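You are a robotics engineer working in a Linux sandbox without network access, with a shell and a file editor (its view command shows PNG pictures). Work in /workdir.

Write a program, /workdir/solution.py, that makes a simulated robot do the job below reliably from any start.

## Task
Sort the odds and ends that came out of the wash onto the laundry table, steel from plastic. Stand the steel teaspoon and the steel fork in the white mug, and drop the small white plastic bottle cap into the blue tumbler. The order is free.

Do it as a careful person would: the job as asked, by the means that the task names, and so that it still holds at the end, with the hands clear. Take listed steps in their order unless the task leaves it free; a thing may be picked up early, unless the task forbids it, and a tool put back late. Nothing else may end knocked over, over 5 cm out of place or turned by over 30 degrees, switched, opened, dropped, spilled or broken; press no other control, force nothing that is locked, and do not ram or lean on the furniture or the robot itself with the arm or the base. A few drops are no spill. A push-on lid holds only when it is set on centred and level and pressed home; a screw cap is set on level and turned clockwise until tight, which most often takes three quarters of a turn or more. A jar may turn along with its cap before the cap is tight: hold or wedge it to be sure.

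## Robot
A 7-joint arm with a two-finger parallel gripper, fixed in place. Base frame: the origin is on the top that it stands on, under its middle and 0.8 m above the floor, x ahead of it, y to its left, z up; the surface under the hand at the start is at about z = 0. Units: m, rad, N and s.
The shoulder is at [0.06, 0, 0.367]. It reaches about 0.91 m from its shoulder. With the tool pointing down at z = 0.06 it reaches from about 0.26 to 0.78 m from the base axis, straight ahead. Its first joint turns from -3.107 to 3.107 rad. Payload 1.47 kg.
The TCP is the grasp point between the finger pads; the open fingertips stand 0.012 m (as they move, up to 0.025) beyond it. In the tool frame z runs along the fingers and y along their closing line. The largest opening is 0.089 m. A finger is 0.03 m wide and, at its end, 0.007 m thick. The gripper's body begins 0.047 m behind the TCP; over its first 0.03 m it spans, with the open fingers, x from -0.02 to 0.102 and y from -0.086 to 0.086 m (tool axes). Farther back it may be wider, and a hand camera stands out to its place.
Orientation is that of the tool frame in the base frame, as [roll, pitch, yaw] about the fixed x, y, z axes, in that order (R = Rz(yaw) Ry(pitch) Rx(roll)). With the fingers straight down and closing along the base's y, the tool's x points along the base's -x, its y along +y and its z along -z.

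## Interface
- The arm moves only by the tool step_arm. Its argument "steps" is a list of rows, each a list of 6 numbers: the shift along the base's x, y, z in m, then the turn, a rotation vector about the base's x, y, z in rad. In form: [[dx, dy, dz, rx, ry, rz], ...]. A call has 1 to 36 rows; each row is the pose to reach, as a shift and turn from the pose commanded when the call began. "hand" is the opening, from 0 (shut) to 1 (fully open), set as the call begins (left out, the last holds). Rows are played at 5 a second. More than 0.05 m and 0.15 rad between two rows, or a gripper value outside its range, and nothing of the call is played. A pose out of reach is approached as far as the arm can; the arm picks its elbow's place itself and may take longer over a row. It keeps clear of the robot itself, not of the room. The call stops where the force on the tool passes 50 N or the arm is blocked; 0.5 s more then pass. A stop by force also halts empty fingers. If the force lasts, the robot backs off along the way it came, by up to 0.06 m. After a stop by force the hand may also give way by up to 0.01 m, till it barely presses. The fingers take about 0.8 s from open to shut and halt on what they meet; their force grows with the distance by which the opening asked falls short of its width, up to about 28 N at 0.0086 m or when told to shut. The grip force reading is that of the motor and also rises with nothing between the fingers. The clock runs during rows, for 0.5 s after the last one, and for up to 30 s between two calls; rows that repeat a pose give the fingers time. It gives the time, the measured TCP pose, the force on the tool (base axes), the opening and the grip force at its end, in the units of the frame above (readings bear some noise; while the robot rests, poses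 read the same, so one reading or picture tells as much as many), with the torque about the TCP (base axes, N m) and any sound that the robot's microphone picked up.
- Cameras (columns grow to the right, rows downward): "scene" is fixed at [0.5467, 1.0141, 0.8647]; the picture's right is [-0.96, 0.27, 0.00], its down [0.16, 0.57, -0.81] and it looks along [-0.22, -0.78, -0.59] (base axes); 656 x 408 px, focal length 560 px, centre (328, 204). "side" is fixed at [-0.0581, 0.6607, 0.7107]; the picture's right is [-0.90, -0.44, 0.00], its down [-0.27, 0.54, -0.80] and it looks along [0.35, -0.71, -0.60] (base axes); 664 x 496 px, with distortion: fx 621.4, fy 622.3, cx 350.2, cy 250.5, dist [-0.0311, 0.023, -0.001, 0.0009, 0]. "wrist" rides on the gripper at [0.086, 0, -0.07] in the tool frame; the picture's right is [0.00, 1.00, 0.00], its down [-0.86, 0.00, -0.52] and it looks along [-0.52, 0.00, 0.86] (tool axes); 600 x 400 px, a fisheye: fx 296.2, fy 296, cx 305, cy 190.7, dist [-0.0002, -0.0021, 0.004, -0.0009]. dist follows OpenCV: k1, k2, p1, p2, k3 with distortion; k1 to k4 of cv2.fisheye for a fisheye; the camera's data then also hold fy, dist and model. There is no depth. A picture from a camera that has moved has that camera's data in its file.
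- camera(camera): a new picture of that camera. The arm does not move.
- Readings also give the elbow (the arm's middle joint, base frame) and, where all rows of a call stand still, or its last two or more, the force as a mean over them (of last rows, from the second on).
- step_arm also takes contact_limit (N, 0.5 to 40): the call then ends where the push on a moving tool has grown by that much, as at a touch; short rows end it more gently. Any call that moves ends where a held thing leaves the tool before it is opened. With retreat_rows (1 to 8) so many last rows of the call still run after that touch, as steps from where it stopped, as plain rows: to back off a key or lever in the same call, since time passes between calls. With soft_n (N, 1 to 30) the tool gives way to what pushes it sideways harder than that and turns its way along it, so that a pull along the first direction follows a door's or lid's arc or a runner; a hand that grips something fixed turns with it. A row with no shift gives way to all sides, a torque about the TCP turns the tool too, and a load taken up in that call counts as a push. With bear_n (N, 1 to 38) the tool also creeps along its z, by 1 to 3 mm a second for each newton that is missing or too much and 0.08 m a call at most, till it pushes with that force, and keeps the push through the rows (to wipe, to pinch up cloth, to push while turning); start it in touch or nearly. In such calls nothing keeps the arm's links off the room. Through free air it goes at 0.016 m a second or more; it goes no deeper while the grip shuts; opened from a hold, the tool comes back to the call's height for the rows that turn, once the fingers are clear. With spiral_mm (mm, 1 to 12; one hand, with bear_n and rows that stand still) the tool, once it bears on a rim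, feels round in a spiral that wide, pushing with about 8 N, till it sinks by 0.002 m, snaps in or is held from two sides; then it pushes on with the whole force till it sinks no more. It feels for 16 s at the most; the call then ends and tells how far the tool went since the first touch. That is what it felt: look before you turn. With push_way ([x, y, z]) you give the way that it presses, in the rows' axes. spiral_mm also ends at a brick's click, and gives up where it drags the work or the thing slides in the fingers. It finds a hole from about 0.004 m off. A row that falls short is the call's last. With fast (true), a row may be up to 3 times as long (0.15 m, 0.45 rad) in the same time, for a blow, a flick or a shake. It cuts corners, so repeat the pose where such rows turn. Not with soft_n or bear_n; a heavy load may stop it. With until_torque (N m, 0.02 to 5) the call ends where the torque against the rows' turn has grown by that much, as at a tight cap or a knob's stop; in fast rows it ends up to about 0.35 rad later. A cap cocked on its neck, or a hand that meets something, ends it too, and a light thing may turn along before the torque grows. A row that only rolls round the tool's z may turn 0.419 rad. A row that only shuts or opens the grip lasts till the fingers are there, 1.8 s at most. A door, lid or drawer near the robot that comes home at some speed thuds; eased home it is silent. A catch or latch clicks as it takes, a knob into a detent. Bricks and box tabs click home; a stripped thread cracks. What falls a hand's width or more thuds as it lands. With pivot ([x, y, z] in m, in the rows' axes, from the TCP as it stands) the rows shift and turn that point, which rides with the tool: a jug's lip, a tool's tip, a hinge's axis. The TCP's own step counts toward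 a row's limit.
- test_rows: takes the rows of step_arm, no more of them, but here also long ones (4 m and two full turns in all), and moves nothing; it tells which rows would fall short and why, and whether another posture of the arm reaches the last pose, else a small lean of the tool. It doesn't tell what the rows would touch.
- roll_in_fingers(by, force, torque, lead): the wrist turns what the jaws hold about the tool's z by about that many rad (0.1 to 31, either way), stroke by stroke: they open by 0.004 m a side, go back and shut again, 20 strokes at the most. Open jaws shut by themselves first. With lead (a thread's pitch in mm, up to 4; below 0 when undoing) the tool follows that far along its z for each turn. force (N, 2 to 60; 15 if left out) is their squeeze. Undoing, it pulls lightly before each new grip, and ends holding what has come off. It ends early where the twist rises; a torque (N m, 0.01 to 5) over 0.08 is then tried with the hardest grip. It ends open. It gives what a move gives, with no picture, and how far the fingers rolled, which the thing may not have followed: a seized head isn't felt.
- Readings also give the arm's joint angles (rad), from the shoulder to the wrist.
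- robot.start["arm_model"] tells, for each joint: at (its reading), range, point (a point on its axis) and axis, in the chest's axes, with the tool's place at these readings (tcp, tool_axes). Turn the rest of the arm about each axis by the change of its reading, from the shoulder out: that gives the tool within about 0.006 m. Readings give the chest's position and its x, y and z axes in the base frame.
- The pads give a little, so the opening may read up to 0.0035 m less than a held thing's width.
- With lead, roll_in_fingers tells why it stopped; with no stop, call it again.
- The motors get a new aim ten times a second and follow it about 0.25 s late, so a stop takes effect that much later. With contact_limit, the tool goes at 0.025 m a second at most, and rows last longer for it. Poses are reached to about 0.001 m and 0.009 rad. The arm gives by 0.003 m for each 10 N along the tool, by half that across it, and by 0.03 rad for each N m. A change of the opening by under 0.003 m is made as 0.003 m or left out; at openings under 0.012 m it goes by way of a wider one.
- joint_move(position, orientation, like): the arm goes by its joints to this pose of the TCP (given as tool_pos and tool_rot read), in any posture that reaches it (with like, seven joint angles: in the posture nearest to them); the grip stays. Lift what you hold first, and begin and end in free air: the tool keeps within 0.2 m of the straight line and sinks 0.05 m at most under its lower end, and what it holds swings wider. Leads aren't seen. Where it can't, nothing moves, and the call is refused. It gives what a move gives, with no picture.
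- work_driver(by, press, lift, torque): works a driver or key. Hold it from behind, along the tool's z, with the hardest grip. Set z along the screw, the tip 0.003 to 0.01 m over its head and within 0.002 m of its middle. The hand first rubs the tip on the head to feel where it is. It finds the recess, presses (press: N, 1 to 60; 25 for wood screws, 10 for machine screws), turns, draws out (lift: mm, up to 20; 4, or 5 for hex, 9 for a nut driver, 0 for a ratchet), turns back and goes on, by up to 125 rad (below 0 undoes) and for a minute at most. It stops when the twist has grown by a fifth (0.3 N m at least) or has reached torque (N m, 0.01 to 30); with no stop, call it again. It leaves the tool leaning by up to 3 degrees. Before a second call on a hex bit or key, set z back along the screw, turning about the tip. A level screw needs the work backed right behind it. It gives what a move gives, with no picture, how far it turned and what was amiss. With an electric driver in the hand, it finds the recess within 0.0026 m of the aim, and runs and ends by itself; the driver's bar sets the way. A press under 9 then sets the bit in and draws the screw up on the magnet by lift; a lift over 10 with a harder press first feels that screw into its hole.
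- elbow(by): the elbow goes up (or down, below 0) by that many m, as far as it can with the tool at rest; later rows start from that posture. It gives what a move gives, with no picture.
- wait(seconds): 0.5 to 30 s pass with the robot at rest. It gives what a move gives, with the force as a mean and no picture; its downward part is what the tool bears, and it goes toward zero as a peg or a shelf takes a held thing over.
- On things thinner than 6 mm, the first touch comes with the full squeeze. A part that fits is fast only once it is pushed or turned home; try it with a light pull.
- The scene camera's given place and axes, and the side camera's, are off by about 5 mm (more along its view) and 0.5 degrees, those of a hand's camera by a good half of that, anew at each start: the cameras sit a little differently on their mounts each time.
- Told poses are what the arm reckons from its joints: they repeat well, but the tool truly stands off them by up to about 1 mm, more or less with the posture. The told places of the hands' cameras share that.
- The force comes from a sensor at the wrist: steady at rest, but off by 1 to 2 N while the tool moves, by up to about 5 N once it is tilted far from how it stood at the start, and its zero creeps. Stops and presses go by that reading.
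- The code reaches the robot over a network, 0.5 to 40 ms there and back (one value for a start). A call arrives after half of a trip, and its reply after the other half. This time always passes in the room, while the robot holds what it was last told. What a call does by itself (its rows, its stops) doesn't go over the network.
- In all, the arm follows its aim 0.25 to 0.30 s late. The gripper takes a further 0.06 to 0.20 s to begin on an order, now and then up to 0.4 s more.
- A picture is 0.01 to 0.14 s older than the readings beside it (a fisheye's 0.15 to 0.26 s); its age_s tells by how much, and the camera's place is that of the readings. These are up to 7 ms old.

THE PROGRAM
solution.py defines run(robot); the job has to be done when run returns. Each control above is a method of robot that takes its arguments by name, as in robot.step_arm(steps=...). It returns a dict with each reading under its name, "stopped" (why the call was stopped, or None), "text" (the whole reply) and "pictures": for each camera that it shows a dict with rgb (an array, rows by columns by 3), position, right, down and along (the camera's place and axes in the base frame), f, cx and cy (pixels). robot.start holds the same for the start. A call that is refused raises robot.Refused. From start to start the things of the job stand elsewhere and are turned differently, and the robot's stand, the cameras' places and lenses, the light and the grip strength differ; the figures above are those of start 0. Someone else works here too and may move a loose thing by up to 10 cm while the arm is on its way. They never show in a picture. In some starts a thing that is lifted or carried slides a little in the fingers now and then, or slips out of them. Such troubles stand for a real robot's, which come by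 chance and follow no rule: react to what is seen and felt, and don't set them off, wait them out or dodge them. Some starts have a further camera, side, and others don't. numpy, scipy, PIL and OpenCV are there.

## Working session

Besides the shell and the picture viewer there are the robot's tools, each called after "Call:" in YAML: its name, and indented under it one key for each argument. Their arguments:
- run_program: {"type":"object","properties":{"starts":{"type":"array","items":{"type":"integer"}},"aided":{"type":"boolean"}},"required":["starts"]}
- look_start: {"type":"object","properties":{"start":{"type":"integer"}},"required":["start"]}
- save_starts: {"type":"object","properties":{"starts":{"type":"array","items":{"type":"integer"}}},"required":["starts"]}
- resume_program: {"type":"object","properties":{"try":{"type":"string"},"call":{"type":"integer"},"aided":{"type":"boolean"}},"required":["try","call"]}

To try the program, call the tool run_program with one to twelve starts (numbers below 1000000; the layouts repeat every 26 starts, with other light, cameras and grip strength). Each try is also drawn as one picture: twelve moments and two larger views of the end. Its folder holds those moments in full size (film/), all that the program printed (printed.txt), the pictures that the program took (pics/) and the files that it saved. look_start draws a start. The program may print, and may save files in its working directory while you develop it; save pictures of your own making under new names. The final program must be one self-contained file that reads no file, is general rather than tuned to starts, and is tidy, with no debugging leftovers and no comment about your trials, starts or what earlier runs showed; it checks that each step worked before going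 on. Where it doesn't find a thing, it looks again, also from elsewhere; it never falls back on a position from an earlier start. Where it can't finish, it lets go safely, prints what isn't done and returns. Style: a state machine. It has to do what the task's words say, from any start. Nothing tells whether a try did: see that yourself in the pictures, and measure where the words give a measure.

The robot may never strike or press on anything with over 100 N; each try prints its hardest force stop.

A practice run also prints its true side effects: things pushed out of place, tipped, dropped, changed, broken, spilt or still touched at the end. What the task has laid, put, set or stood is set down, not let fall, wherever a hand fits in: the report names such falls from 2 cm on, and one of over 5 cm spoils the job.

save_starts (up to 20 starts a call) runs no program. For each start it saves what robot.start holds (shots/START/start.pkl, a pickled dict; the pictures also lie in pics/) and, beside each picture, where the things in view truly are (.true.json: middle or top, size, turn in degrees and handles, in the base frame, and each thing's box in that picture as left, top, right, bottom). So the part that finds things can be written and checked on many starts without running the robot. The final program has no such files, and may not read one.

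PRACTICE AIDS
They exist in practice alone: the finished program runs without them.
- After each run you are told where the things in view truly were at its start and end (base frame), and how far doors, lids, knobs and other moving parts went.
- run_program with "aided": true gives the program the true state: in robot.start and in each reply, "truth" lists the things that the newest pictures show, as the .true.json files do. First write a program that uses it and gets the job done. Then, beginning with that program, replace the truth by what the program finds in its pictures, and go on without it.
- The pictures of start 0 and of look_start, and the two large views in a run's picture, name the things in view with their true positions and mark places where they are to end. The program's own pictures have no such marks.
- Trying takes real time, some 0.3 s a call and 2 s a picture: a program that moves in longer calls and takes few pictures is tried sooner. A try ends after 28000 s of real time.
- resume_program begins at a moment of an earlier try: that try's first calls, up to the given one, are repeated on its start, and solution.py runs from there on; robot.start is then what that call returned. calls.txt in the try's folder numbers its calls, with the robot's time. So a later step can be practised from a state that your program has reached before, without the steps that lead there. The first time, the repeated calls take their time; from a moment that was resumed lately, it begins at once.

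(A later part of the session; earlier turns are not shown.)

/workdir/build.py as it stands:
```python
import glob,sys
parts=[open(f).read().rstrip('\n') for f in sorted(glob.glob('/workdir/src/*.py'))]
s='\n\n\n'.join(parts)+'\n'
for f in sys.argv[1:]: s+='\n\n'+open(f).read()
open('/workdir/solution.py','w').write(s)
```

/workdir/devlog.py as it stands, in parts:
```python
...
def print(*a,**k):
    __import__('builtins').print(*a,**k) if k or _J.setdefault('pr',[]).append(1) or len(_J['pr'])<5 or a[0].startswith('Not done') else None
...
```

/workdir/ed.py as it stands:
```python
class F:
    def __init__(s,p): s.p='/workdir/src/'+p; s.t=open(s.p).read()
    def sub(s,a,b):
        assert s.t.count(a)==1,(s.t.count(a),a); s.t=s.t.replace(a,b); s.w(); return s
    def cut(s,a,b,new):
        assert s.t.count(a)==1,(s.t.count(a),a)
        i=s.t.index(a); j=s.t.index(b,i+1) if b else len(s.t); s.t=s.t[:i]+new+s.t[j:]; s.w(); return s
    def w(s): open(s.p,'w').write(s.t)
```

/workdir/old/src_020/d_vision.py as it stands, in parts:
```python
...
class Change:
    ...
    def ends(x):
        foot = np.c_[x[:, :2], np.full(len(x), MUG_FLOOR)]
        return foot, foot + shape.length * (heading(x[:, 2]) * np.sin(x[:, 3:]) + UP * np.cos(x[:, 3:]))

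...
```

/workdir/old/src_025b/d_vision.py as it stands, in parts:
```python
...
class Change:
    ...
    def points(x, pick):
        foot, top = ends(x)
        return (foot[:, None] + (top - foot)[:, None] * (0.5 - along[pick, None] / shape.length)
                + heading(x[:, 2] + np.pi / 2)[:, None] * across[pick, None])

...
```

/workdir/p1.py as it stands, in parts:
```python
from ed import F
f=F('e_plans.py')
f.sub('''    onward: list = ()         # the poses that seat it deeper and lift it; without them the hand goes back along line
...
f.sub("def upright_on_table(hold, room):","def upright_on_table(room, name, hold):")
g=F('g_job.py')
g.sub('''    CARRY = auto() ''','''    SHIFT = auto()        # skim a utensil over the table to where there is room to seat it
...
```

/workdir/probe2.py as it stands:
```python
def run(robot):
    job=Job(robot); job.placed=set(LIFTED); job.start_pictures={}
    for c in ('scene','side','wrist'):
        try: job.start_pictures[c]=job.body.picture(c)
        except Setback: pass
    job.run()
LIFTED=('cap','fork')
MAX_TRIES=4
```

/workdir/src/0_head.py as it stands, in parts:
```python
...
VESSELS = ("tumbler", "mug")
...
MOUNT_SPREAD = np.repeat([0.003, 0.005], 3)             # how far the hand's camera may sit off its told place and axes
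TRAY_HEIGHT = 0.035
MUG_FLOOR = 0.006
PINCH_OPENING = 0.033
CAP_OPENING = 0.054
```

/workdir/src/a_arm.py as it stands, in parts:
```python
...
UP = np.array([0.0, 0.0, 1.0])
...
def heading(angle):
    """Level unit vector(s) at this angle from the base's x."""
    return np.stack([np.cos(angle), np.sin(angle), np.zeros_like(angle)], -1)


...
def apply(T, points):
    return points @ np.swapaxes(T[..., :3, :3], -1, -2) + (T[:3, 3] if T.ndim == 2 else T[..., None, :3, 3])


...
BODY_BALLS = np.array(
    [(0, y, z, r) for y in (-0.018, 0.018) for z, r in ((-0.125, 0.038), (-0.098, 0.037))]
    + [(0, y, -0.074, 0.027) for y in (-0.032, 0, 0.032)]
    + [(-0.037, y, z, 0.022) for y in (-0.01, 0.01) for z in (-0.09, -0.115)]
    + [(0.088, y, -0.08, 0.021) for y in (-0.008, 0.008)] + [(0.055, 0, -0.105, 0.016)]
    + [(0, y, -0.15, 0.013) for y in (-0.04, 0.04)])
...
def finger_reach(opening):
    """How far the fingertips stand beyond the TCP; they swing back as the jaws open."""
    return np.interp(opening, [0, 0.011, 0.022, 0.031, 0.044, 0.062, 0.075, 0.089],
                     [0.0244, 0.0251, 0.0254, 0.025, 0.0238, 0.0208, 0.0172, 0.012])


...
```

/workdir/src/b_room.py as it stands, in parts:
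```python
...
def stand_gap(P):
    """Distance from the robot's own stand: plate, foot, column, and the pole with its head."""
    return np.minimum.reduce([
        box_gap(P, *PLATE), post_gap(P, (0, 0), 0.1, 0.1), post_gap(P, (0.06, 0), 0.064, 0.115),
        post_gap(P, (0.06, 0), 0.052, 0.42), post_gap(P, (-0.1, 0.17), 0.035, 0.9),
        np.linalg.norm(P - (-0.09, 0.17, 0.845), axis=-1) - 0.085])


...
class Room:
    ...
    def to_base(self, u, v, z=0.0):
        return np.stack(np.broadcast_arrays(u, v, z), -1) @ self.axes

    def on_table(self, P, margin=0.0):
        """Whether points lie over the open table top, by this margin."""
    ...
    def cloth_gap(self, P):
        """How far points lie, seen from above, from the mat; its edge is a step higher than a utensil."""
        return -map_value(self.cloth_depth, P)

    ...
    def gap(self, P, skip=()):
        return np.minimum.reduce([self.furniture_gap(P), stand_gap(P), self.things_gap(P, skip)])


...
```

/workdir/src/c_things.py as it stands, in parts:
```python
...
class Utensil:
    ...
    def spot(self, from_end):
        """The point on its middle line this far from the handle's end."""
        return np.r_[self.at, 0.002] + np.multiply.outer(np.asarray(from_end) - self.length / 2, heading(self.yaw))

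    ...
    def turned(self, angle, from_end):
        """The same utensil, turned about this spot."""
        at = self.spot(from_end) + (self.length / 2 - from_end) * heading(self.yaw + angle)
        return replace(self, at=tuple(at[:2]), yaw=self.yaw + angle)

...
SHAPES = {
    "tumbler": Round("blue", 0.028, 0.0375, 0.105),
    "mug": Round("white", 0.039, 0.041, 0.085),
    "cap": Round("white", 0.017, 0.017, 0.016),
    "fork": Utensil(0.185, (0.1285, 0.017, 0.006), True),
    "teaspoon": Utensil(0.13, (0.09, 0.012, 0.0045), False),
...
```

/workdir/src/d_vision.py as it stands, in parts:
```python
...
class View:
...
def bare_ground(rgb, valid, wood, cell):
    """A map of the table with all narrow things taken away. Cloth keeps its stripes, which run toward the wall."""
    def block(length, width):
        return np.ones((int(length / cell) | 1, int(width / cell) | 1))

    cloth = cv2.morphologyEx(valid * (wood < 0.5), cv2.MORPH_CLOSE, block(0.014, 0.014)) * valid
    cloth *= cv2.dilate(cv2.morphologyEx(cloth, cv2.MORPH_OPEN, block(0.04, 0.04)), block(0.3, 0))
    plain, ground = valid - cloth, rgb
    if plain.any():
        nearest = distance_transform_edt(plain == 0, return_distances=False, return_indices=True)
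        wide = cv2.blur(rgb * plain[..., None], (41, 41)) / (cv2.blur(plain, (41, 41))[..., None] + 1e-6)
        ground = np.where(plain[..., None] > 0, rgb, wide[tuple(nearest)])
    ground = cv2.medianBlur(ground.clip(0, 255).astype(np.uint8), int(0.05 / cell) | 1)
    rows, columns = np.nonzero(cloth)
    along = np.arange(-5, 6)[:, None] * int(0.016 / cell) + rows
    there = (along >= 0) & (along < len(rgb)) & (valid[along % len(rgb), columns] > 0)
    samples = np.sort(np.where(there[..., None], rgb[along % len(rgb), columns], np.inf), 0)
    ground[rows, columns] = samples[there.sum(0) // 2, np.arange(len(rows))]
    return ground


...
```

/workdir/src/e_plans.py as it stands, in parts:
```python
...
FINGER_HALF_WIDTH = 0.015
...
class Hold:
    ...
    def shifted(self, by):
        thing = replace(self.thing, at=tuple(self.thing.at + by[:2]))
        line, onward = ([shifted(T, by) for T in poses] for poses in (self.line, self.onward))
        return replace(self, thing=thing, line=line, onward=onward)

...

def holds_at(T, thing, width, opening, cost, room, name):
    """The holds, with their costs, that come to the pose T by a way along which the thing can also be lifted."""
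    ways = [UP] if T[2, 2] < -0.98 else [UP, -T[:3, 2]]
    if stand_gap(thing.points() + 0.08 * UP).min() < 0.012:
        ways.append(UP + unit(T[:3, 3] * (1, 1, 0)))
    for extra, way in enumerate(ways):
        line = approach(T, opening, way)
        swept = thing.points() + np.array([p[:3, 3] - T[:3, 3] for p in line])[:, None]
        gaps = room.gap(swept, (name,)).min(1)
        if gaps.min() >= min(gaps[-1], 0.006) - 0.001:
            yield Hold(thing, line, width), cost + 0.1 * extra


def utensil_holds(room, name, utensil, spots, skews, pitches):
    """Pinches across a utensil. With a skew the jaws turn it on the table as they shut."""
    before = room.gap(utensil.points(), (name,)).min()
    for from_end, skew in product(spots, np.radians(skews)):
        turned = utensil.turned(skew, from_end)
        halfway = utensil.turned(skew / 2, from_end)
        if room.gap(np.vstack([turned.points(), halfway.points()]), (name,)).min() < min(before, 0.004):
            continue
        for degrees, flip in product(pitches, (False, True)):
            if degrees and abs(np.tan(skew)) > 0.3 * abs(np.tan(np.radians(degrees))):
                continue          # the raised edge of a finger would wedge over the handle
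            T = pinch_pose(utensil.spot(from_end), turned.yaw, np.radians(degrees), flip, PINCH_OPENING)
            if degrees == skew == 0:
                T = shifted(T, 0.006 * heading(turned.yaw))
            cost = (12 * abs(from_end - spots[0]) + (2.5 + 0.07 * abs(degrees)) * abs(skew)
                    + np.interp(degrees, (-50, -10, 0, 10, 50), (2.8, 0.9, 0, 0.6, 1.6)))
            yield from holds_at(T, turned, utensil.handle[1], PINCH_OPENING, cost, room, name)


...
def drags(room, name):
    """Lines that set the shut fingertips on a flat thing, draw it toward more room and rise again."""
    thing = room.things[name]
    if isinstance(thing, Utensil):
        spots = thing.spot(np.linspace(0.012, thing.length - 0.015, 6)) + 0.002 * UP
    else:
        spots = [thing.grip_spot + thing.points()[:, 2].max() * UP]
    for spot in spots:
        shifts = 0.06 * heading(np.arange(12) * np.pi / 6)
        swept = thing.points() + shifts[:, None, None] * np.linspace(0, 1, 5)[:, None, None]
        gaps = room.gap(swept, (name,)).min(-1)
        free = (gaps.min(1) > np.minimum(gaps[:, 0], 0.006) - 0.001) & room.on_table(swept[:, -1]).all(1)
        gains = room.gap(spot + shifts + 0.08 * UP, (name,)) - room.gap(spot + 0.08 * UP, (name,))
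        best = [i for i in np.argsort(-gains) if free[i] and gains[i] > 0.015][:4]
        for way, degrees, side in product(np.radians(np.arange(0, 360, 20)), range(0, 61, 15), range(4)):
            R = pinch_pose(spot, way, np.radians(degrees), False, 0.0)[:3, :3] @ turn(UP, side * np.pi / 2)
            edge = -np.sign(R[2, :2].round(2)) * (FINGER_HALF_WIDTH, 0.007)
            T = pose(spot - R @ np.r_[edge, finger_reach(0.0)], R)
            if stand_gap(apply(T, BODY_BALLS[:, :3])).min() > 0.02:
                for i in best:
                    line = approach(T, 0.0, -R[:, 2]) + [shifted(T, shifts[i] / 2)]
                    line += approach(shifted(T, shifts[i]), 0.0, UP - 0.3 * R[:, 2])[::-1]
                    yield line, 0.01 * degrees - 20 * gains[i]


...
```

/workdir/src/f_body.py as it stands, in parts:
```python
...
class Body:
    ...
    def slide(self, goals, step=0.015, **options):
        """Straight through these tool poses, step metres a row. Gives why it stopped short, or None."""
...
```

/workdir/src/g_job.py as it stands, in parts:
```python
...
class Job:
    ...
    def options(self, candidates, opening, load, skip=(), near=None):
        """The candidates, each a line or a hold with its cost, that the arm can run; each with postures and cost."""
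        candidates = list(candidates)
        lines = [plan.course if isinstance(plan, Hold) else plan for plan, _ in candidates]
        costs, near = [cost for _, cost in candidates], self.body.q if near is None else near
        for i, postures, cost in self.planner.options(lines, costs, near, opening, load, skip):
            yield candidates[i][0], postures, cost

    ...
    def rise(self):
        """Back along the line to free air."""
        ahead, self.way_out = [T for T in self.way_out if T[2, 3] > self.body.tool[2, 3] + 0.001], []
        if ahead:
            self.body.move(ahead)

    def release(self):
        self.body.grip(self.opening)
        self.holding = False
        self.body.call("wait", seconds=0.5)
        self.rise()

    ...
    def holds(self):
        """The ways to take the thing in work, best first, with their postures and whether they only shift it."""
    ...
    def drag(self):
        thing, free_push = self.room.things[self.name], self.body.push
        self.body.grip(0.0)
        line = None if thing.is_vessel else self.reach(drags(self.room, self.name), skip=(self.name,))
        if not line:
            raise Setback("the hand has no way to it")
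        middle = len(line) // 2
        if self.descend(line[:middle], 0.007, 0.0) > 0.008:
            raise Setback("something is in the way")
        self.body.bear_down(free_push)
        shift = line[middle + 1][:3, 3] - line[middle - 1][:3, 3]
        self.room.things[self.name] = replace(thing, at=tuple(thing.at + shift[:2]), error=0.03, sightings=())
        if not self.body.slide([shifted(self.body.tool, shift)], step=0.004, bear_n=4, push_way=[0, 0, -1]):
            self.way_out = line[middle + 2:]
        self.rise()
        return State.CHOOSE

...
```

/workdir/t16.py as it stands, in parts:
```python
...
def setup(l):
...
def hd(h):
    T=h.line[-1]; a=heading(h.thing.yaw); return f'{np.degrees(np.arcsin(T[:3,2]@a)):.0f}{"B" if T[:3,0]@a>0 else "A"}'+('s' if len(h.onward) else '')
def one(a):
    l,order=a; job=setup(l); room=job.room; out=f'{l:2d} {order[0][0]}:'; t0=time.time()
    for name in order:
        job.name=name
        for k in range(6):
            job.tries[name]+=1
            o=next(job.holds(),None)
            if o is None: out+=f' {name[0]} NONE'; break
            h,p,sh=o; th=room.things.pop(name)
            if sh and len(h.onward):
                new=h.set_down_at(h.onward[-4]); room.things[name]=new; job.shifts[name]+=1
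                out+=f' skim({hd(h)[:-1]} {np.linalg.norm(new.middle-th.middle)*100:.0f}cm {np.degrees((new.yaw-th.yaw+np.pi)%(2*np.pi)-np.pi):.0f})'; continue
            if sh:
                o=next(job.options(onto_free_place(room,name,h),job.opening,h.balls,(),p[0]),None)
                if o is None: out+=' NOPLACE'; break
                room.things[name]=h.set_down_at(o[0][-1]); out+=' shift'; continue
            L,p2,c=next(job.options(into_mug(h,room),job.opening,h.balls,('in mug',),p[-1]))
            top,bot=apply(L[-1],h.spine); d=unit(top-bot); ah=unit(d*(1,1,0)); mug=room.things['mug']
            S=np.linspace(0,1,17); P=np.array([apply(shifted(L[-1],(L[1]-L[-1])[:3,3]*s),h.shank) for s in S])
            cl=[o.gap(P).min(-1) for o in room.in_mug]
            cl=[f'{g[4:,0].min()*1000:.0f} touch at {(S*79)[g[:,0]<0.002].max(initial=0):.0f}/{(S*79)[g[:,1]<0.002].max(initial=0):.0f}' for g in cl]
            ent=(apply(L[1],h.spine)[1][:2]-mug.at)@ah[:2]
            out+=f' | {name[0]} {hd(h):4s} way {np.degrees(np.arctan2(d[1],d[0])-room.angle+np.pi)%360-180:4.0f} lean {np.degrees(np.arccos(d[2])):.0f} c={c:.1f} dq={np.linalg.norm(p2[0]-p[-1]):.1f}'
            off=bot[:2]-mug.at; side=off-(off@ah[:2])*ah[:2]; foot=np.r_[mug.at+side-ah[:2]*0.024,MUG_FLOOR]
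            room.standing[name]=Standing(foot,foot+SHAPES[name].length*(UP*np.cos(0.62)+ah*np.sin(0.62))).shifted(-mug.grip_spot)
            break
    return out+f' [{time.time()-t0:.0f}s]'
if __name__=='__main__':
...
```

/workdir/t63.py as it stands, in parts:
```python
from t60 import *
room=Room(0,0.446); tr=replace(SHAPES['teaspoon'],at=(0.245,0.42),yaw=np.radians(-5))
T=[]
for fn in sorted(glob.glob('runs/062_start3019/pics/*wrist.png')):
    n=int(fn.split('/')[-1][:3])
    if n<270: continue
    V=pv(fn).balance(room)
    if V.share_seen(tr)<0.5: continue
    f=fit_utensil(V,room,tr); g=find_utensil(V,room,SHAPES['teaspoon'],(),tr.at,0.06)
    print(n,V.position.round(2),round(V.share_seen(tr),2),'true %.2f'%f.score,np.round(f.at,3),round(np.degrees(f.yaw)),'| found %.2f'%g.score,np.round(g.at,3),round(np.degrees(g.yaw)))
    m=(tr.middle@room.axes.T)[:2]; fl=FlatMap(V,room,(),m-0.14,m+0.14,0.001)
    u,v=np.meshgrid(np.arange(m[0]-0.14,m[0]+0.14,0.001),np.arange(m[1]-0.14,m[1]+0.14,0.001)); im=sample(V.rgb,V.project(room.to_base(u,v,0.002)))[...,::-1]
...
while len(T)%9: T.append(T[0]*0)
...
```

View /workdir/pics/m.png

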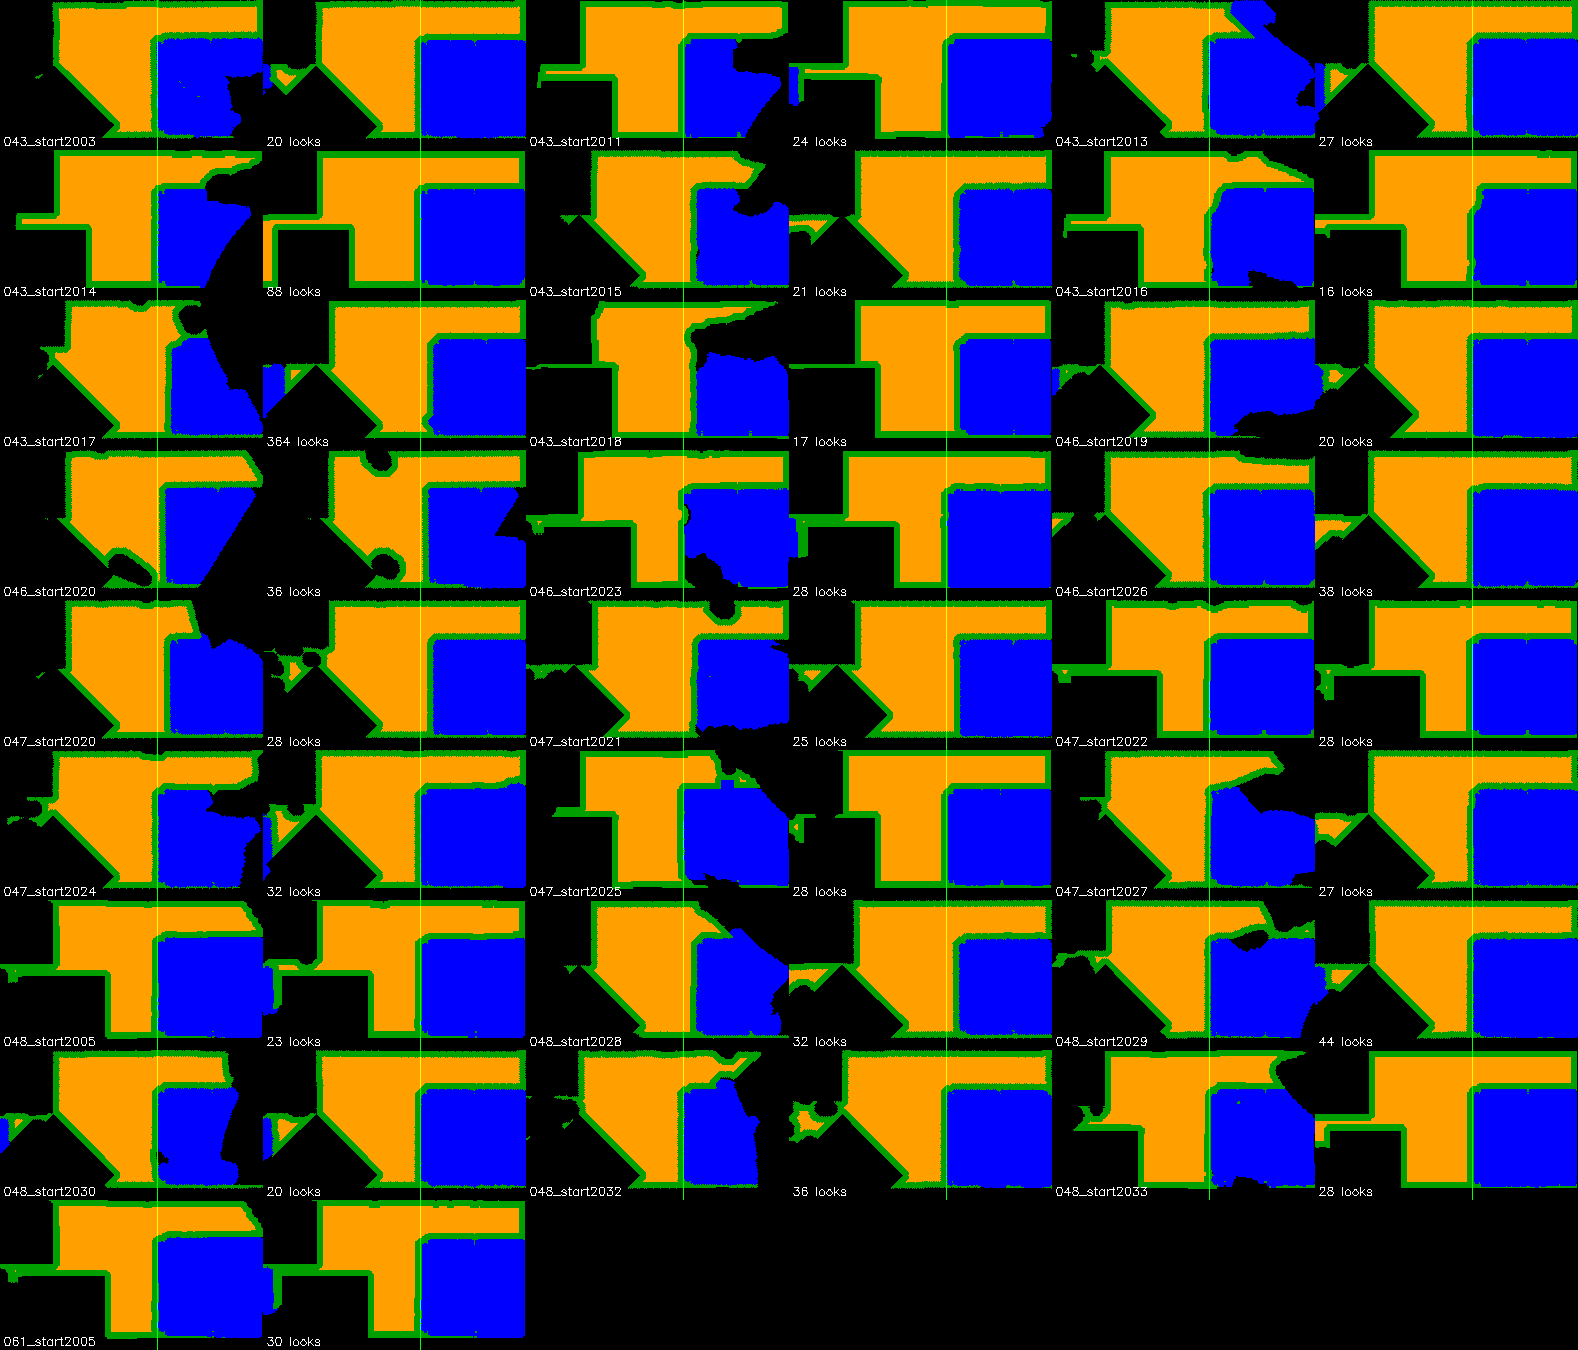

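```bash
cd /workdir && cat src/a_arm.py | sed -n 1,75p; cat t40.py; cp src/d_vision.py /tmp/d_vision_before.py
```

```text
# ---------------------------------------------------------------- the arm

UP = np.array([0.0, 0.0, 1.0])


def unit(v):
    v = np.asarray(v, float)
    return v / np.linalg.norm(v, axis=-1, keepdims=True)


def heading(angle):
    """Level unit vector(s) at this angle from the base's x."""
    return np.stack([np.cos(angle), np.sin(angle), np.zeros_like(angle)], -1)


def turn(axis, angle):
    return Rotation.from_rotvec(np.asarray(axis, float) * angle).as_matrix()


def pose(position, axes):
    T = np.eye(4)
    T[:3, :3], T[:3, 3] = axes, position
    return T


def shifted(T, by):
    return pose(T[:3, 3] + by, T[:3, :3])


def apply(T, points):
    return points @ np.swapaxes(T[..., :3, :3], -1, -2) + (T[:3, 3] if T.ndim == 2 else T[..., None, :3, 3])


def tool_axes(z, y):
    return np.column_stack([np.cross(y, z), y, z])


# Balls that cover the links, as (link, x, y, z, radius) with all joints at zero; x, y, z from the shoulder.
LINK_BALLS = np.array([
    (1, 0, 0.075, 0, 0.055), (1, 0, 0.075, 0.05, 0.055), (1, 0, 0.06, 0.105, 0.055),
    (1, 0, 0, 0.11, 0.055), (1, 0, 0, 0.17, 0.052),
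    (2, 0.005, 0, 0.23, 0.052), (2, 0.052, 0.005, 0.293, 0.055),
    (3, 0.052, -0.065, 0.293, 0.052), (3, 0.02, -0.06, 0.345, 0.048), (3, -0.015, -0.04, 0.39, 0.048),
    (3, -0.025, 0, 0.42, 0.046), (3, -0.025, 0, 0.465, 0.044),
    (4, -0.025, -0.005, 0.51, 0.044), (4, -0.025, -0.04, 0.55, 0.042), (4, -0.025, -0.06, 0.595, 0.042),
    (4, -0.025, -0.06, 0.636, 0.044),
    (5, -0.025, 0.005, 0.636, 0.048), (5, -0.063, 0, 0.645, 0.048), (5, -0.101, 0, 0.64, 0.048),
    (5, -0.101, 0, 0.68, 0.044), (5, -0.101, 0, 0.72, 0.044)])

# Balls that cover the gripper's body, its camera and the block across from that, in the tool's frame.
BODY_BALLS = np.array(
    [(0, y, z, r) for y in (-0.018, 0.018) for z, r in ((-0.125, 0.038), (-0.098, 0.037))]
    + [(0, y, -0.074, 0.027) for y in (-0.032, 0, 0.032)]
    + [(-0.037, y, z, 0.022) for y in (-0.01, 0.01) for z in (-0.09, -0.115)]
    + [(0.088, y, -0.08, 0.021) for y in (-0.008, 0.008)] + [(0.055, 0, -0.105, 0.016)]
    + [(0, y, -0.15, 0.013) for y in (-0.04, 0.04)])

MAX_OPENING = 0.089


def finger_reach(opening):
    """How far the fingertips stand beyond the TCP; they swing back as the jaws open."""
    return np.interp(opening, [0, 0.011, 0.022, 0.031, 0.044, 0.062, 0.075, 0.089],
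                     [0.0244, 0.0251, 0.0254, 0.025, 0.0238, 0.0208, 0.0172, 0.012])


@lru_cache
def hand_balls(opening):
    """Balls that cover the whole gripper at this opening, in the tool's frame."""
    half, tip = opening / 2, finger_reach(opening)
    rows = []
    for side in (-1, 1):
        rows += [(x, side * (half + 0.0035), tip - 0.0035, 0.0035) for x in (-0.0115, 0, 0.0115)]
        rows += [(x, side * (half + 0.005), tip - back, 0.005) for x in (-0.01, 0.01) for back in (0.013, 0.023)]
        rows += [(x, side * (half + 0.007), tip - back, 0.008) for x in (-0.008, 0.008) for back in (0.035, 0.048)]
# utensil scores old against new on stored looks: true fit and best false one
from lib import *
import sys,time,lib
from multiprocessing import Pool
g=dict(vars(lib)); exec(open('old/src_039/d_vision.py').read(),g)
def one(fn):
    v,room,d=look(fn); R=[]
    if d['spine'] is not None: return R
    T={n:replace(SHAPES[n],at=tuple(t['centre'][:2]),yaw=np.radians(t['yaw'])) for n,t in d['truth'].items() if n in('fork','teaspoon') and t['centre'][2]<0.02}
    for n,t in T.items():
        others=[x for k,x in room.things.items() if k not in T]+room.in_mug+[x for k,x in T.items() if k!=n]
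        row=[]
        for G in (g,vars(lib)):
            t0=time.time(); false=G['find_utensil'](v,room,SHAPES[n],others+[t]); dt=time.time()-t0
            row+=[G['fit_utensil'](v,room,t,others).score if v.share_seen(t,others)>0.9 else np.nan,false.score if false else 0,dt]
        R.append((fn[14:-4],n,v.fisheye,row))
    return R
if __name__=='__main__':
    fns=[f for r in sys.argv[2:] for f in looks(r)][::int(sys.argv[1])]
    with Pool(2) as p: R=[x for r in p.map(one,fns,4) for x in r]
    for fish in (True,False):
        A=np.array([r[3] for r in R if r[2]==fish]); print('wrist' if fish else 'fixed',len(A),'time',A[:,[2,5]].mean(0))
        for k,o in (('old',0),('new',3)): print(k,'true',np.nanpercentile(A[:,o],(1,3,10,25,50)),'false',np.percentile(A[:,o+1],(50,90,97,99,100)))
    for r in R:
        if r[3][3]<r[3][0]-0.04 or r[3][4]>0.72: print(r[0],r[1],r[2],np.array(r[3]))
```

```bash
cd /workdir && cat > e.py <<'EOF'
from ed import F
F('d_vision.py').sub('''    cloth *= cv2.dilate(cv2.morphologyEx(cloth, cv2.MORPH_OPEN, block(0.04, 0.04)), block(0.3, 0))
''','''    # Cloth is wide, and longer than a utensil that lies along its edge.
    cloth *= (cv2.dilate(cv2.morphologyEx(cloth, cv2.MORPH_OPEN, block(0.04, 0.04)), block(0.3, 0))
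              * cv2.morphologyEx(cloth + 1 - valid, cv2.MORPH_OPEN, block(0.2, 0.01),
                                 borderType=cv2.BORDER_REFLECT))
''')
EOF
python e.py; OMP_NUM_THREADS=1 python t63.py
```

```text
275 [0.22 0.46 0.33] 1.0 true 0.68 [0.24  0.416] -5 | found 0.68 [0.239 0.416] 355
282 [0.09 0.27 0.33] 0.75 true 0.06 [0.24  0.417] -2 | found 0.60 [0.27  0.482] 233
297 [0.3  0.45 0.33] 0.93 true 0.81 [0.242 0.422] -6 | found 0.81 [0.242 0.422] 354
319 [0.1  0.52 0.33] 0.83 true 0.77 [0.244 0.418] -7 | found 0.77 [0.243 0.419] 353
334 [0.33 0.31 0.33] 1.0 true 0.76 [0.242 0.42 ] -6 | found 0.76 [0.242 0.42 ] 354
337 [0.34 0.34 0.33] 1.0 true 0.80 [0.242 0.42 ] -6 | found 0.80 [0.241 0.421] 354
347 [0.29 0.07 0.33] 0.92 true 0.51 [0.247 0.423] -4 | found 0.51 [0.253 0.442] 329
354 [0.17 0.27 0.32] 1.0 true 0.77 [0.249 0.422] -5 | found 0.77 [0.249 0.422] 355
361 [0.32 0.12 0.33] 0.67 true 0.16 [0.25  0.425] -3 | found 0.45 [0.297 0.412] 95
368 [0.3  0.45 0.33] 1.0 true 0.84 [0.248 0.421] -6 | found 0.84 [0.248 0.421] 354
375 [0.26 0.33 0.23] 0.5 true 0.29 [0.248 0.42 ] -2 | found 0.57 [0.195 0.438] 180
389 [0.1  0.52 0.33] 1.0 true 0.87 [0.245 0.421] -5 | found 0.87 [0.245 0.421] 355
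392 [0.34 0.29 0.33] 0.5 true 0.59 [0.248 0.42 ] -6 | found 0.65 [0.209 0.475] 328
395 [0.25 0.42 0.25] 1.0 true 0.83 [0.244 0.422] -6 | found 0.83 [0.244 0.422] 354
399 [0.29 0.41 0.22] 1.0 true 0.86 [0.245 0.421] -6 | found 0.86 [0.245 0.421] 354
409 [0.32 0.38 0.32] 1.0 true 0.79 [0.246 0.423] -6 | found 0.79 [0.246 0.423] 354
413 [0.09 0.27 0.33] 1.0 true 0.83 [0.25  0.422] -5 | found 0.83 [0.25  0.422] 355
419 [0.24 0.42 0.25] 1.0 true 0.86 [0.248 0.419] -6 | found 0.86 [0.248 0.419] 354
427 [0.12 0.43 0.21] 1.0 true 0.89 [0.244 0.415] -5 | found 0.89 [0.244 0.415] 355
435 [0.24 0.42 0.33] 1.0 true 0.80 [0.24  0.418] -6 | found 0.80 [0.24  0.418] 354
438 [0.34 0.29 0.33] 1.0 true 0.74 [0.242 0.42 ] -6 | found 0.74 [0.242 0.42 ] 354
442 [0.24 0.46 0.25] 1.0 true 0.81 [0.24  0.418] -6 | found 0.81 [0.24  0.418] 354
453 [0.21 0.47 0.33] 1.0 true 0.86 [0.243 0.422] -6 | found 0.86 [0.242 0.422] 354
456 [0.38 0.31 0.33] 1.0 true 0.79 [0.244 0.424] -6 | found 0.79 [0.244 0.424] 354
460 [0.28 0.44 0.25] 1.0 true 0.86 [0.242 0.422] -5 | found 0.86 [0.242 0.422] 355
465 [0.29 0.41 0.21] 1.0 true 0.87 [0.245 0.422] -5 | found 0.87 [0.245 0.422] 355
474 [0.1  0.33 0.34] 1.0 true 0.86 [0.25  0.422] -5 | found 0.84 [0.25  0.422] 355
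481 [-0.05  0.35  0.14] 1.0 true 0.74 [0.247 0.416] -5 | found 0.74 [0.247 0.416] 355
495 [0.2  0.26 0.42] 0.92 true 0.74 [0.243 0.416] -5 | found 0.74 [0.243 0.416] 354
497 [0.2  0.26 0.42] 0.92 true 0.74 [0.243 0.416] -5 | found 0.74 [0.243 0.416] 355
```

View /workdir/pics/m.png

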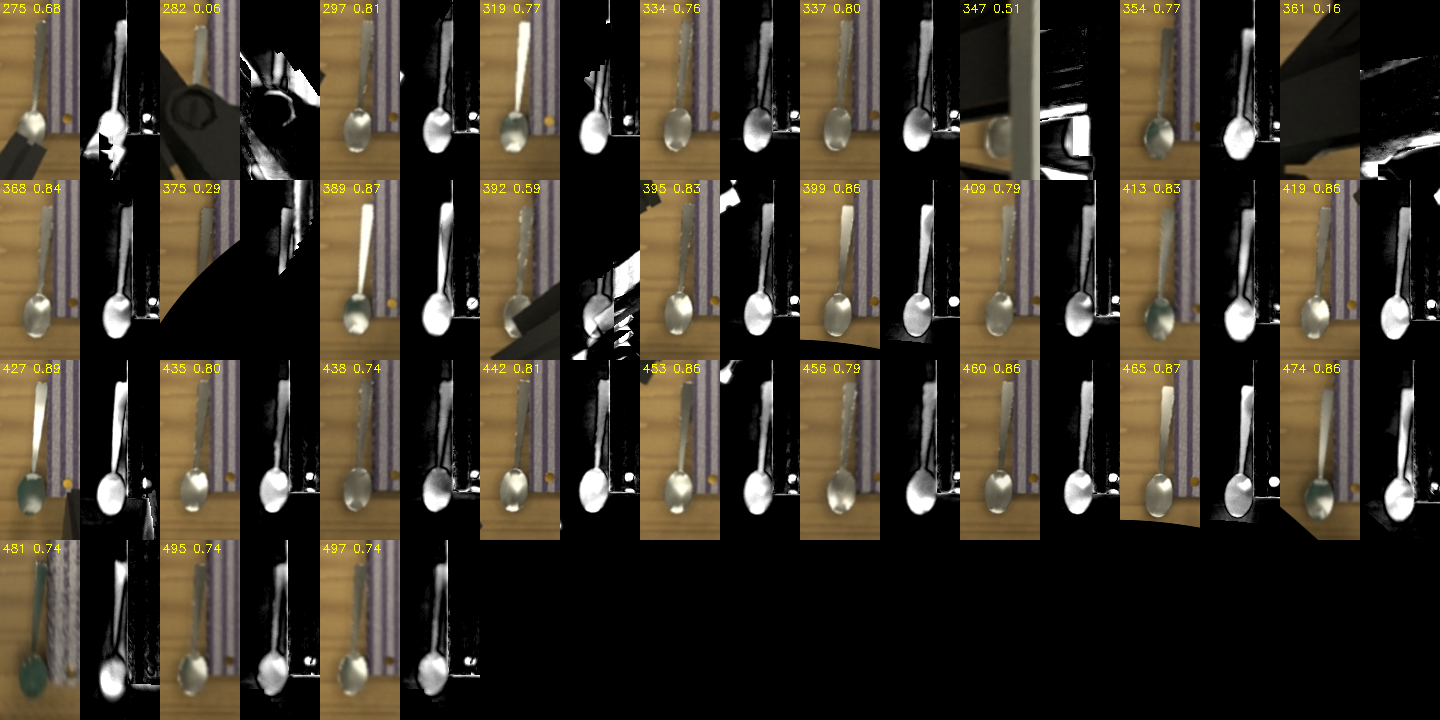

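```bash
cd /workdir && sed -i "s#old/src_039/d_vision.py#old/src_062/d_vision.py#" t40.py && time OMP_NUM_THREADS=1 timeout 560 python t40.py 4 046 047 048 061 040
```

```text
wrist 213 time [0.996 0.992]
old true [0.5   0.642 0.796 0.872 0.905] false [0.596 0.705 0.727 0.757 0.852]
new true [0.562 0.694 0.796 0.872 0.905] false [0.595 0.705 0.727 0.757 0.852]
fixed 16 time [1.045 1.004]
old true [0.481 0.483 0.489 0.493 0.513] false [0.533 0.623 0.629 0.631 0.632]
new true [0.481 0.483 0.489 0.493 0.513] false [0.529 0.626 0.629 0.63  0.631]
046_start2020/look_076 teaspoon True [0.909 0.71  0.871 0.909 0.72  0.868]
046_start2020/look_076 fork True [0.853 0.726 1.332 0.853 0.726 1.226]
047_start2020/look_117 teaspoon True [0.906 0.728 0.878 0.906 0.728 0.862]
047_start2020/look_221 teaspoon True [0.831 0.776 0.86  0.837 0.776 0.934]
047_start2021/look_165 teaspoon True [0.926 0.852 0.838 0.926 0.852 0.836]
047_start2022/look_051 teaspoon True [0.881 0.723 0.882 0.881 0.723 0.842]
047_start2022/look_150 teaspoon True [0.886 0.741 0.852 0.886 0.74  0.826]
047_start2024/look_013 teaspoon True [0.933 0.727 0.812 0.933 0.727 0.856]
047_start2027/look_164 teaspoon True [0.934 0.741 0.875 0.934 0.741 0.856]
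048_start2005/look_155 teaspoon True [0.9   0.723 0.862 0.9   0.723 0.868]
048_start2033/look_068 fork True [  nan 0.737 1.227   nan 0.737 1.18 ]
040_start2008/look_158 teaspoon True [0.926 0.759 0.905 0.926 0.759 0.875]
real	4m6.883s
user	7m48.184s
sys	0m16.039s
```

```bash
cd /workdir && cat > e.py <<'EOF'
from ed import F
F('d_vision.py').cut('''    # Cloth is wide, and longer''','''    plain, ground =''','''    # Cloth is wide, and longer than a utensil that lies along its edge; it may go on where the map ends.
    margin = int(0.1 / cell)
    unbounded = np.pad(cloth + 1 - valid, ((margin, margin), (0, 0)), "edge")
    cloth *= (cv2.dilate(cv2.morphologyEx(cloth, cv2.MORPH_OPEN, block(0.04, 0.04)), block(0.3, 0))
              * cv2.morphologyEx(unbounded, cv2.MORPH_OPEN, block(0.2, 0.01))[margin:-margin])
''')
F('0_head.py').sub('''TRAY_HEIGHT = 0.035
''','''TRAY_HEIGHT = 0.035
MAT_HEIGHT = 0.008
''')
f=F('e_plans.py')
f.sub('''def holds_at(''','''def lands_on_mat(room, T, opening, spot):
    """Whether a finger would stand on the mat at the pose T, and so not get down to a spot that lies beside it."""
    tips = apply(T, np.array(list(product((-FINGER_HALF_WIDTH, 0, FINGER_HALF_WIDTH),
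                                          np.outer((-1, 1), (opening / 2, opening / 2 + 0.007)).ravel(),
                                          finger_reach(opening) - np.array([0, 0.008])))))
    return room.cloth_gap(spot) > -0.004 and (room.cloth_gap(tips[tips[:, 2] < MAT_HEIGHT]) < 0.002).any()


def holds_at(''')
f.sub('''    before = room.gap(utensil.points(), (name,)).min()
''','''    before, mat_before = room.gap(utensil.points(), (name,)).min(), room.cloth_gap(utensil.points()).min()
''')
f.sub('''        halfway = utensil.turned(skew / 2, from_end)
        if room.gap(np.vstack([turned.points(), halfway.points()]), (name,)).min() < min(before, 0.004):
            continue
''','''        swept = np.vstack([turned.points(), utensil.turned(skew / 2, from_end).points()])
        if skew and (room.gap(swept, (name,)).min() < min(before, 0.004)
                     or room.cloth_gap(swept).min() < min(mat_before, 0.004)):
            continue
''')
f.sub('''                T = shifted(T, 0.006 * heading(turned.yaw))
''','''                T = shifted(T, 0.006 * heading(turned.yaw))
            if lands_on_mat(room, T, PINCH_OPENING, utensil.spot(from_end)):
                continue
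''')
f.cut('''        gaps = room.gap(swept, (name,)).min(-1)
        free =''','''        best = [i''','''        gaps = np.array([room.gap(swept, (name,)), room.cloth_gap(swept)]).min(-1)
        free = (gaps.min(2) > np.minimum(gaps[..., 0], 0.006) - 0.001).all(0) & room.on_table(swept[:, -1]).all(1)
        gains = space(spot + shifts) - space(spot)
''')
f.sub('''    thing = room.things[name]
    if isinstance(thing, Utensil):
        spots''','''    def space(P):
        return room.gap(P + 0.08 * UP, (name,)) + 3 * np.minimum(room.cloth_gap(P), 0.04)

    thing = room.things[name]
    if isinstance(thing, Utensil):
        spots''')
f.sub('''            if stand_gap(apply(T, BODY_BALLS[:, :3])).min() > 0.02:
''','''            if stand_gap(apply(T, BODY_BALLS[:, :3])).min() > 0.02 and not lands_on_mat(room, T, 0.0, spot):
''')
F('g_job.py').cut('''        if not self.body.slide([shifted(self.body.tool, shift)], step=0.004''','''        self.rise()''','''        self.body.slide([shifted(self.body.tool, shift)], step=0.004, bear_n=4, push_way=[0, 0, -1], contact_limit=12)
        self.way_out = [shifted(T, (self.body.tool - line[middle + 1])[:3, 3]) for T in line[middle + 2:]]
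''')
EOF
python e.py && cat > t65.py <<'EOF'
# holds and drags for a spoon/fork along the mat's edge
from t16 import *
import sys
def one(a):
    l,name,du,dv,yaw=a; job=setup(l); room=job.room; job.name=name; room.things.pop('fork' if name=='teaspoon' else 'teaspoon')
    th=room.things[name]=replace(SHAPES[name],at=tuple(room.to_base(0.43-du,room.wall-dv)[:2]),yaw=room.angle+np.radians(yaw))
    if min(room.things[v].gap(th.points()).min() for v in VESSELS)<0.003: return f'{a} overlaps'
    t0=time.time(); o=next(job.holds(),None); out=f'{a}: '
    if o: out+=f'{hd(o[0])} shift={o[2]} u={o[0].line[-1][:3,3]@room.axes[0]:.3f}'
    else:
        d=next(job.options(drags(room,name),0.0,None,(name,)),None)
        if d is None: out+='NONE'
        else:
            L=d[0]; m=len(L)//2; out+=f'drag {((L[m+1]-L[m-1])[:3,3]@room.axes.T).round(3)} z={(L[m][:3,2]@room.axes.T).round(2)} y={(L[m][:3,1]@room.axes.T).round(2)} from_end={((L[m-1][:3,3]+L[m-1][:3,2]*0.024-th.spot(0))@heading(th.yaw)):.3f}'
    return out+f' [{time.time()-t0:.0f}s]'
if __name__=='__main__':
    A=[(l,n,du,dv,yaw) for l in (3,0,6) for n,du,dv,yaw in (('teaspoon',0.013,0.25,0),('teaspoon',0.013,0.4,180),('teaspoon',0.022,0.3,10),('fork',0.014,0.33,180),('teaspoon',-0.02,0.3,0),('teaspoon',0.0,0.3,80),('teaspoon',0.0,0.3,-70))]
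    with Pool(2) as p:
        for r in p.imap(one,A): print(r,flush=True)
EOF
OMP_NUM_THREADS=1 python t65.py
```

```text
(3, 'teaspoon', 0.013, 0.25, 0): drag [-0.03   0.052  0.   ] z=[ 0.  0. -1.] y=[-0.98  0.17  0.  ] from_end=0.033 [6s]
(3, 'teaspoon', 0.013, 0.4, 180): drag [-0.03  -0.052  0.   ] z=[ 0.  0. -1.] y=[0.98 0.17 0.  ] from_end=0.115 [5s]
(3, 'teaspoon', 0.022, 0.3, 10): 0Bs shift=True u=0.402 [4s]
(3, 'fork', 0.014, 0.33, 180): drag [-0.03   0.052  0.   ] z=[ 0.  0. -1.] y=[-0.98  0.17  0.  ] from_end=0.044 [5s]
(3, 'teaspoon', -0.02, 0.3, 0): 0As shift=False u=0.450 [1s]
(3, 'teaspoon', 0.0, 0.3, 80): 0Bs shift=True u=0.407 [4s]
(3, 'teaspoon', 0.0, 0.3, -70): 0As shift=False u=0.464 [1s]
(0, 'teaspoon', 0.013, 0.25, 0): drag [-0.042 -0.042  0.   ] z=[ 0.  0. -1.] y=[0.97 0.26 0.  ] from_end=0.115 [6s]
(0, 'teaspoon', 0.013, 0.4, 180) overlaps
(0, 'teaspoon', 0.022, 0.3, 10): -15Bs shift=True u=0.404 [5s]
(0, 'fork', 0.014, 0.33, 180) overlaps
(0, 'teaspoon', -0.02, 0.3, 0): 0Bs shift=True u=0.450 [5s]
(0, 'teaspoon', 0.0, 0.3, 80): 0Bs shift=False u=0.395 [1s]
(0, 'teaspoon', 0.0, 0.3, -70): 0As shift=False u=0.464 [1s]
(6, 'teaspoon', 0.013, 0.25, 0): drag [-0.03  -0.052  0.   ] z=[ 0.  0. -1.] y=[-0.98  0.17  0.  ] from_end=0.074 [6s]
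(6, 'teaspoon', 0.013, 0.4, 180): drag [-0.03   0.052  0.   ] z=[ 0.  0. -1.] y=[-0.98  0.17  0.  ] from_end=0.033 [6s]
(6, 'teaspoon', 0.022, 0.3, 10): 0As shift=False u=0.402 [1s]
(6, 'fork', 0.014, 0.33, 180): drag [-0.03  -0.052  0.   ] z=[ 0.  0. -1.] y=[-0.98  0.17  0.  ] from_end=0.012 [6s]
(6, 'teaspoon', -0.02, 0.3, 0): 0As shift=False u=0.450 [2s]
(6, 'teaspoon', 0.0, 0.3, 80): 0Bs shift=False u=0.395 [1s]
(6, 'teaspoon', 0.0, 0.3, -70): 0As shift=False u=0.464 [1s]
```

```bash
cd /workdir && cat > e.py <<'EOF'
from ed import F
F('e_plans.py').sub('''                    yield line, 0.01 * degrees - 20 * gains[i]''','''                    yield line, 0.01 * degrees - 20 * gains[i] + 6 * np.linalg.norm(spot - thing.middle)''')
EOF
python e.py; sed -n 196,216p runs/062_start3019/calls.txt | cut -c1-170; python build.py devlog.py probe2.py; sed -i 's/^MAX_TRIES=4/MAX_TRIES=5/' solution.py
```

```text
196 318.9 s wait
197 318.9 s camera
198 320.4 s step_arm
199 321.5 s step_arm
200 324.4 s step_arm
201 326.2 s joint_move
202 327.2 s wait
203 327.2 s camera
204 329.4 s joint_move
205 330.4 s wait
206 330.4 s camera
207 333.5 s joint_move
208 334.5 s wait
209 334.5 s camera
210 335.8 s step_arm
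211 340.0 s joint_move
212 341.8 s joint_move
213 343.6 s joint_move
214 345.5 s joint_move
215 346.5 s wait
216 346.5 s camera
```

```bash
cd /workdir && sed -n 180,285p runs/062_start3019/calls.txt | cut -c1-60 | paste - - - ; head -5 runs/062_start3019/calls.txt
```

```text
180 295.5 s wait	181 295.5 s camera	182 297.5 s joint_move
183 298.5 s wait	184 298.5 s camera	185 301.5 s joint_move
186 302.5 s wait	187 302.5 s camera	188 303.7 s step_arm
189 307.6 s joint_move	190 308.5 s joint_move	191 309.5 s wait
192 309.5 s camera	193 315.3 s step_arm	194 316.5 s step_arm
195 317.9 s step_arm	196 318.9 s wait	197 318.9 s camera
198 320.4 s step_arm	199 321.5 s step_arm	200 324.4 s step_arm
201 326.2 s joint_move	202 327.2 s wait	203 327.2 s camera
204 329.4 s joint_move	205 330.4 s wait	206 330.4 s camera
207 333.5 s joint_move	208 334.5 s wait	209 334.5 s camera
210 335.8 s step_arm	211 340.0 s joint_move	212 341.8 s joint_move
213 343.6 s joint_move	214 345.5 s joint_move	215 346.5 s wait
216 346.5 s camera	217 352.6 s step_arm	218 354.0 s step_arm
219 355.1 s step_arm	220 356.3 s step_arm	221 359.1 s step_arm
222 361.1 s joint_move	223 362.1 s wait	224 362.1 s camera
225 364.2 s joint_move	226 365.2 s wait	227 365.2 s camera
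228 368.5 s joint_move	229 369.5 s wait	230 369.5 s camera
231 371.2 s step_arm	232 377.6 s joint_move	233 382.6 s step_arm
234 384.2 s step_arm	235 385.6 s step_arm	236 389.1 s step_arm
237 390.0 s step_arm	238 391.8 s joint_move	239 392.8 s wait
240 392.8 s camera	241 395.5 s wait	242 395.5 s camera
243 397.4 s wait	244 397.4 s camera	245 400.1 s joint_move
246 401.1 s wait	247 401.1 s camera	248 403.3 s wait
249 403.4 s camera	250 405.3 s wait	251 405.3 s camera
252 408.6 s joint_move	253 409.6 s wait	254 409.6 s camera
255 411.7 s wait	256 411.7 s camera	257 413.6 s wait
258 413.6 s camera	259 417.6 s joint_move	260 419.7 s joint_move
261 420.7 s wait	262 420.7 s camera	263 422.9 s wait
264 422.9 s camera	265 424.8 s wait	266 424.8 s camera
267 427.8 s joint_move	268 428.8 s wait	269 428.8 s camera
270 431.1 s wait	271 431.1 s camera	272 433.1 s wait
273 433.1 s camera	274 436.5 s joint_move	275 437.5 s wait
276 437.5 s camera	277 439.7 s wait	278 439.7 s camera
279 441.7 s wait	280 441.7 s camera	281 445.3 s joint_move
282 446.8 s joint_move	283 447.8 s wait	284 447.8 s camera
285 449.9 s wait		
1 6.8 s joint_move
2 8.7 s joint_move
3 10.6 s joint_move
4 12.6 s joint_move
5 13.6 s wait
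```

Call:
resume_program:
  try: "062_start3019"
  call: 187
  aided: true

```text
start 3019: the program ran to its end; ended at 461 s after 95 calls; force stops 0; side effects: tumbler was pushed out of place; picture: runs/063_start3019/film.png
truly, at the start (base frame, m): teaspoon middle [0.225, 0.286, 0.002], turned 49.0 degrees; fork middle [0.328, 0.494, 0.002], turned -107.0 degrees; bottle cap middle [0.18, 0.115, 0.008], turned -172.0 degrees; plastic tumbler middle [0.059, 0.315, 0.032], turned 172.0 degrees; clothes peg middle [0.372, -0.046, 0.009], turned 87.0 degrees; peg jaw middle [0.381, -0.046, 0.009], turned to -0.0 degrees (shut 0.0, open 18.0); peg jaw middle [0.404, -0.046, 0.009], turned to -0.0 degrees (shut 0.0, open 18.0); peg jaw middle [0.35, -0.045, 0.009], turned to -0.0 degrees (shut 0.0, open 18.0); clothes peg middle [0.413, -0.046, 0.009], turned -87.0 degrees; clothes peg middle [0.341, -0.046, 0.009], turned 94.0 degrees; clothes peg middle [0.32, -0.046, 0.009], turned -86.0 degrees; peg jaw middle [0.311, -0.046, 0.009], turned to -0.0 degrees (shut 0.0, open 18.0); peg jaw middle [0.288, -0.046, 0.009], turned to -0.0 degrees (shut 0.0, open 18.0); enamel mug middle [0.38, 0.3, 0.043], turned -92.0 degrees; clothes peg middle [0.279, -0.046, 0.009], turned 93.0 degrees; peg jaw middle [0.257, -0.046, 0.009], turned to -0.0 degrees (shut 0.0, open 18.0)
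truly, at the end (base frame, m): teaspoon middle [0.384, 0.319, 0.058], turned -114.0 degrees; mug top [0.381, 0.315, 0.004], turned -92.0 degrees; fork middle [0.395, 0.34, 0.079], turned -134.0 degrees; bottle cap middle [0.049, 0.313, 0.012], turned -50.0 degrees; plastic tumbler middle [0.056, 0.309, 0.053], turned -78.0 degrees; enamel mug middle [0.38, 0.3, 0.043], turned -92.0 degrees; clothes peg middle [0.227, -0.046, 0.009], turned -87.0 degrees; clothes peg middle [0.248, -0.046, 0.009], turned 93.0 degrees; clothes peg middle [0.279, -0.046, 0.009], turned 93.0 degrees; peg jaw middle [0.288, -0.046, 0.009], turned to -0.0 degrees (shut 0.0, open 18.0); peg jaw middle [0.311, -0.046, 0.009], turned to -0.0 degrees (shut 0.0, open 18.0); clothes peg middle [0.32, -0.046, 0.009], turned -86.0 degrees; clothes peg middle [0.341, -0.046, 0.009], turned 94.0 degrees; peg jaw middle [0.35, -0.045, 0.009], turned to -0.0 degrees (shut 0.0, open 18.0); clothes peg middle [0.372, -0.046, 0.009], turned 87.0 degrees; peg jaw middle [0.381, -0.046, 0.009], turned to -0.0 degrees (shut 0.0, open 18.0)
truly, parts that move: peg jaw turns from 0 (shut) to 18 (open) degrees: -0 at the start, -0 to -0 on the way, -0 at the end; peg jaw turns from 0 (shut) to 18 (open) degrees: -0 at the start, -0 to -0 on the way, -0 at the end; peg jaw turns from 0 (shut) to 18 (open) degrees: -0 at the start, -0 to -0 on the way, -0 at the end; peg jaw turns from 0 (shut) to 18 (open) degrees: -0 at the start, -0 to -0 on the way, -0 at the end; peg jaw turns from 0 (shut) to 18 (open) degrees: -0 at the start, -0 to -0 on the way, -0 at the end; peg jaw turns from 0 (shut) to 18 (open) degrees: -0 at the start, -0 to -0 on the way, -0 at the end; peg jaw turns from 0 (shut) to 18 (open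) degrees: -0 at the start, -0 to -0 on the way, -0 at the end; peg jaw turns from 0 (shut) to 18 (open) degrees: -0 at the start, -0 to -0 on the way, -0 at the end
The cap is in the tumbler.
The fork is in the mug.
The teaspoon is in the mug.
```

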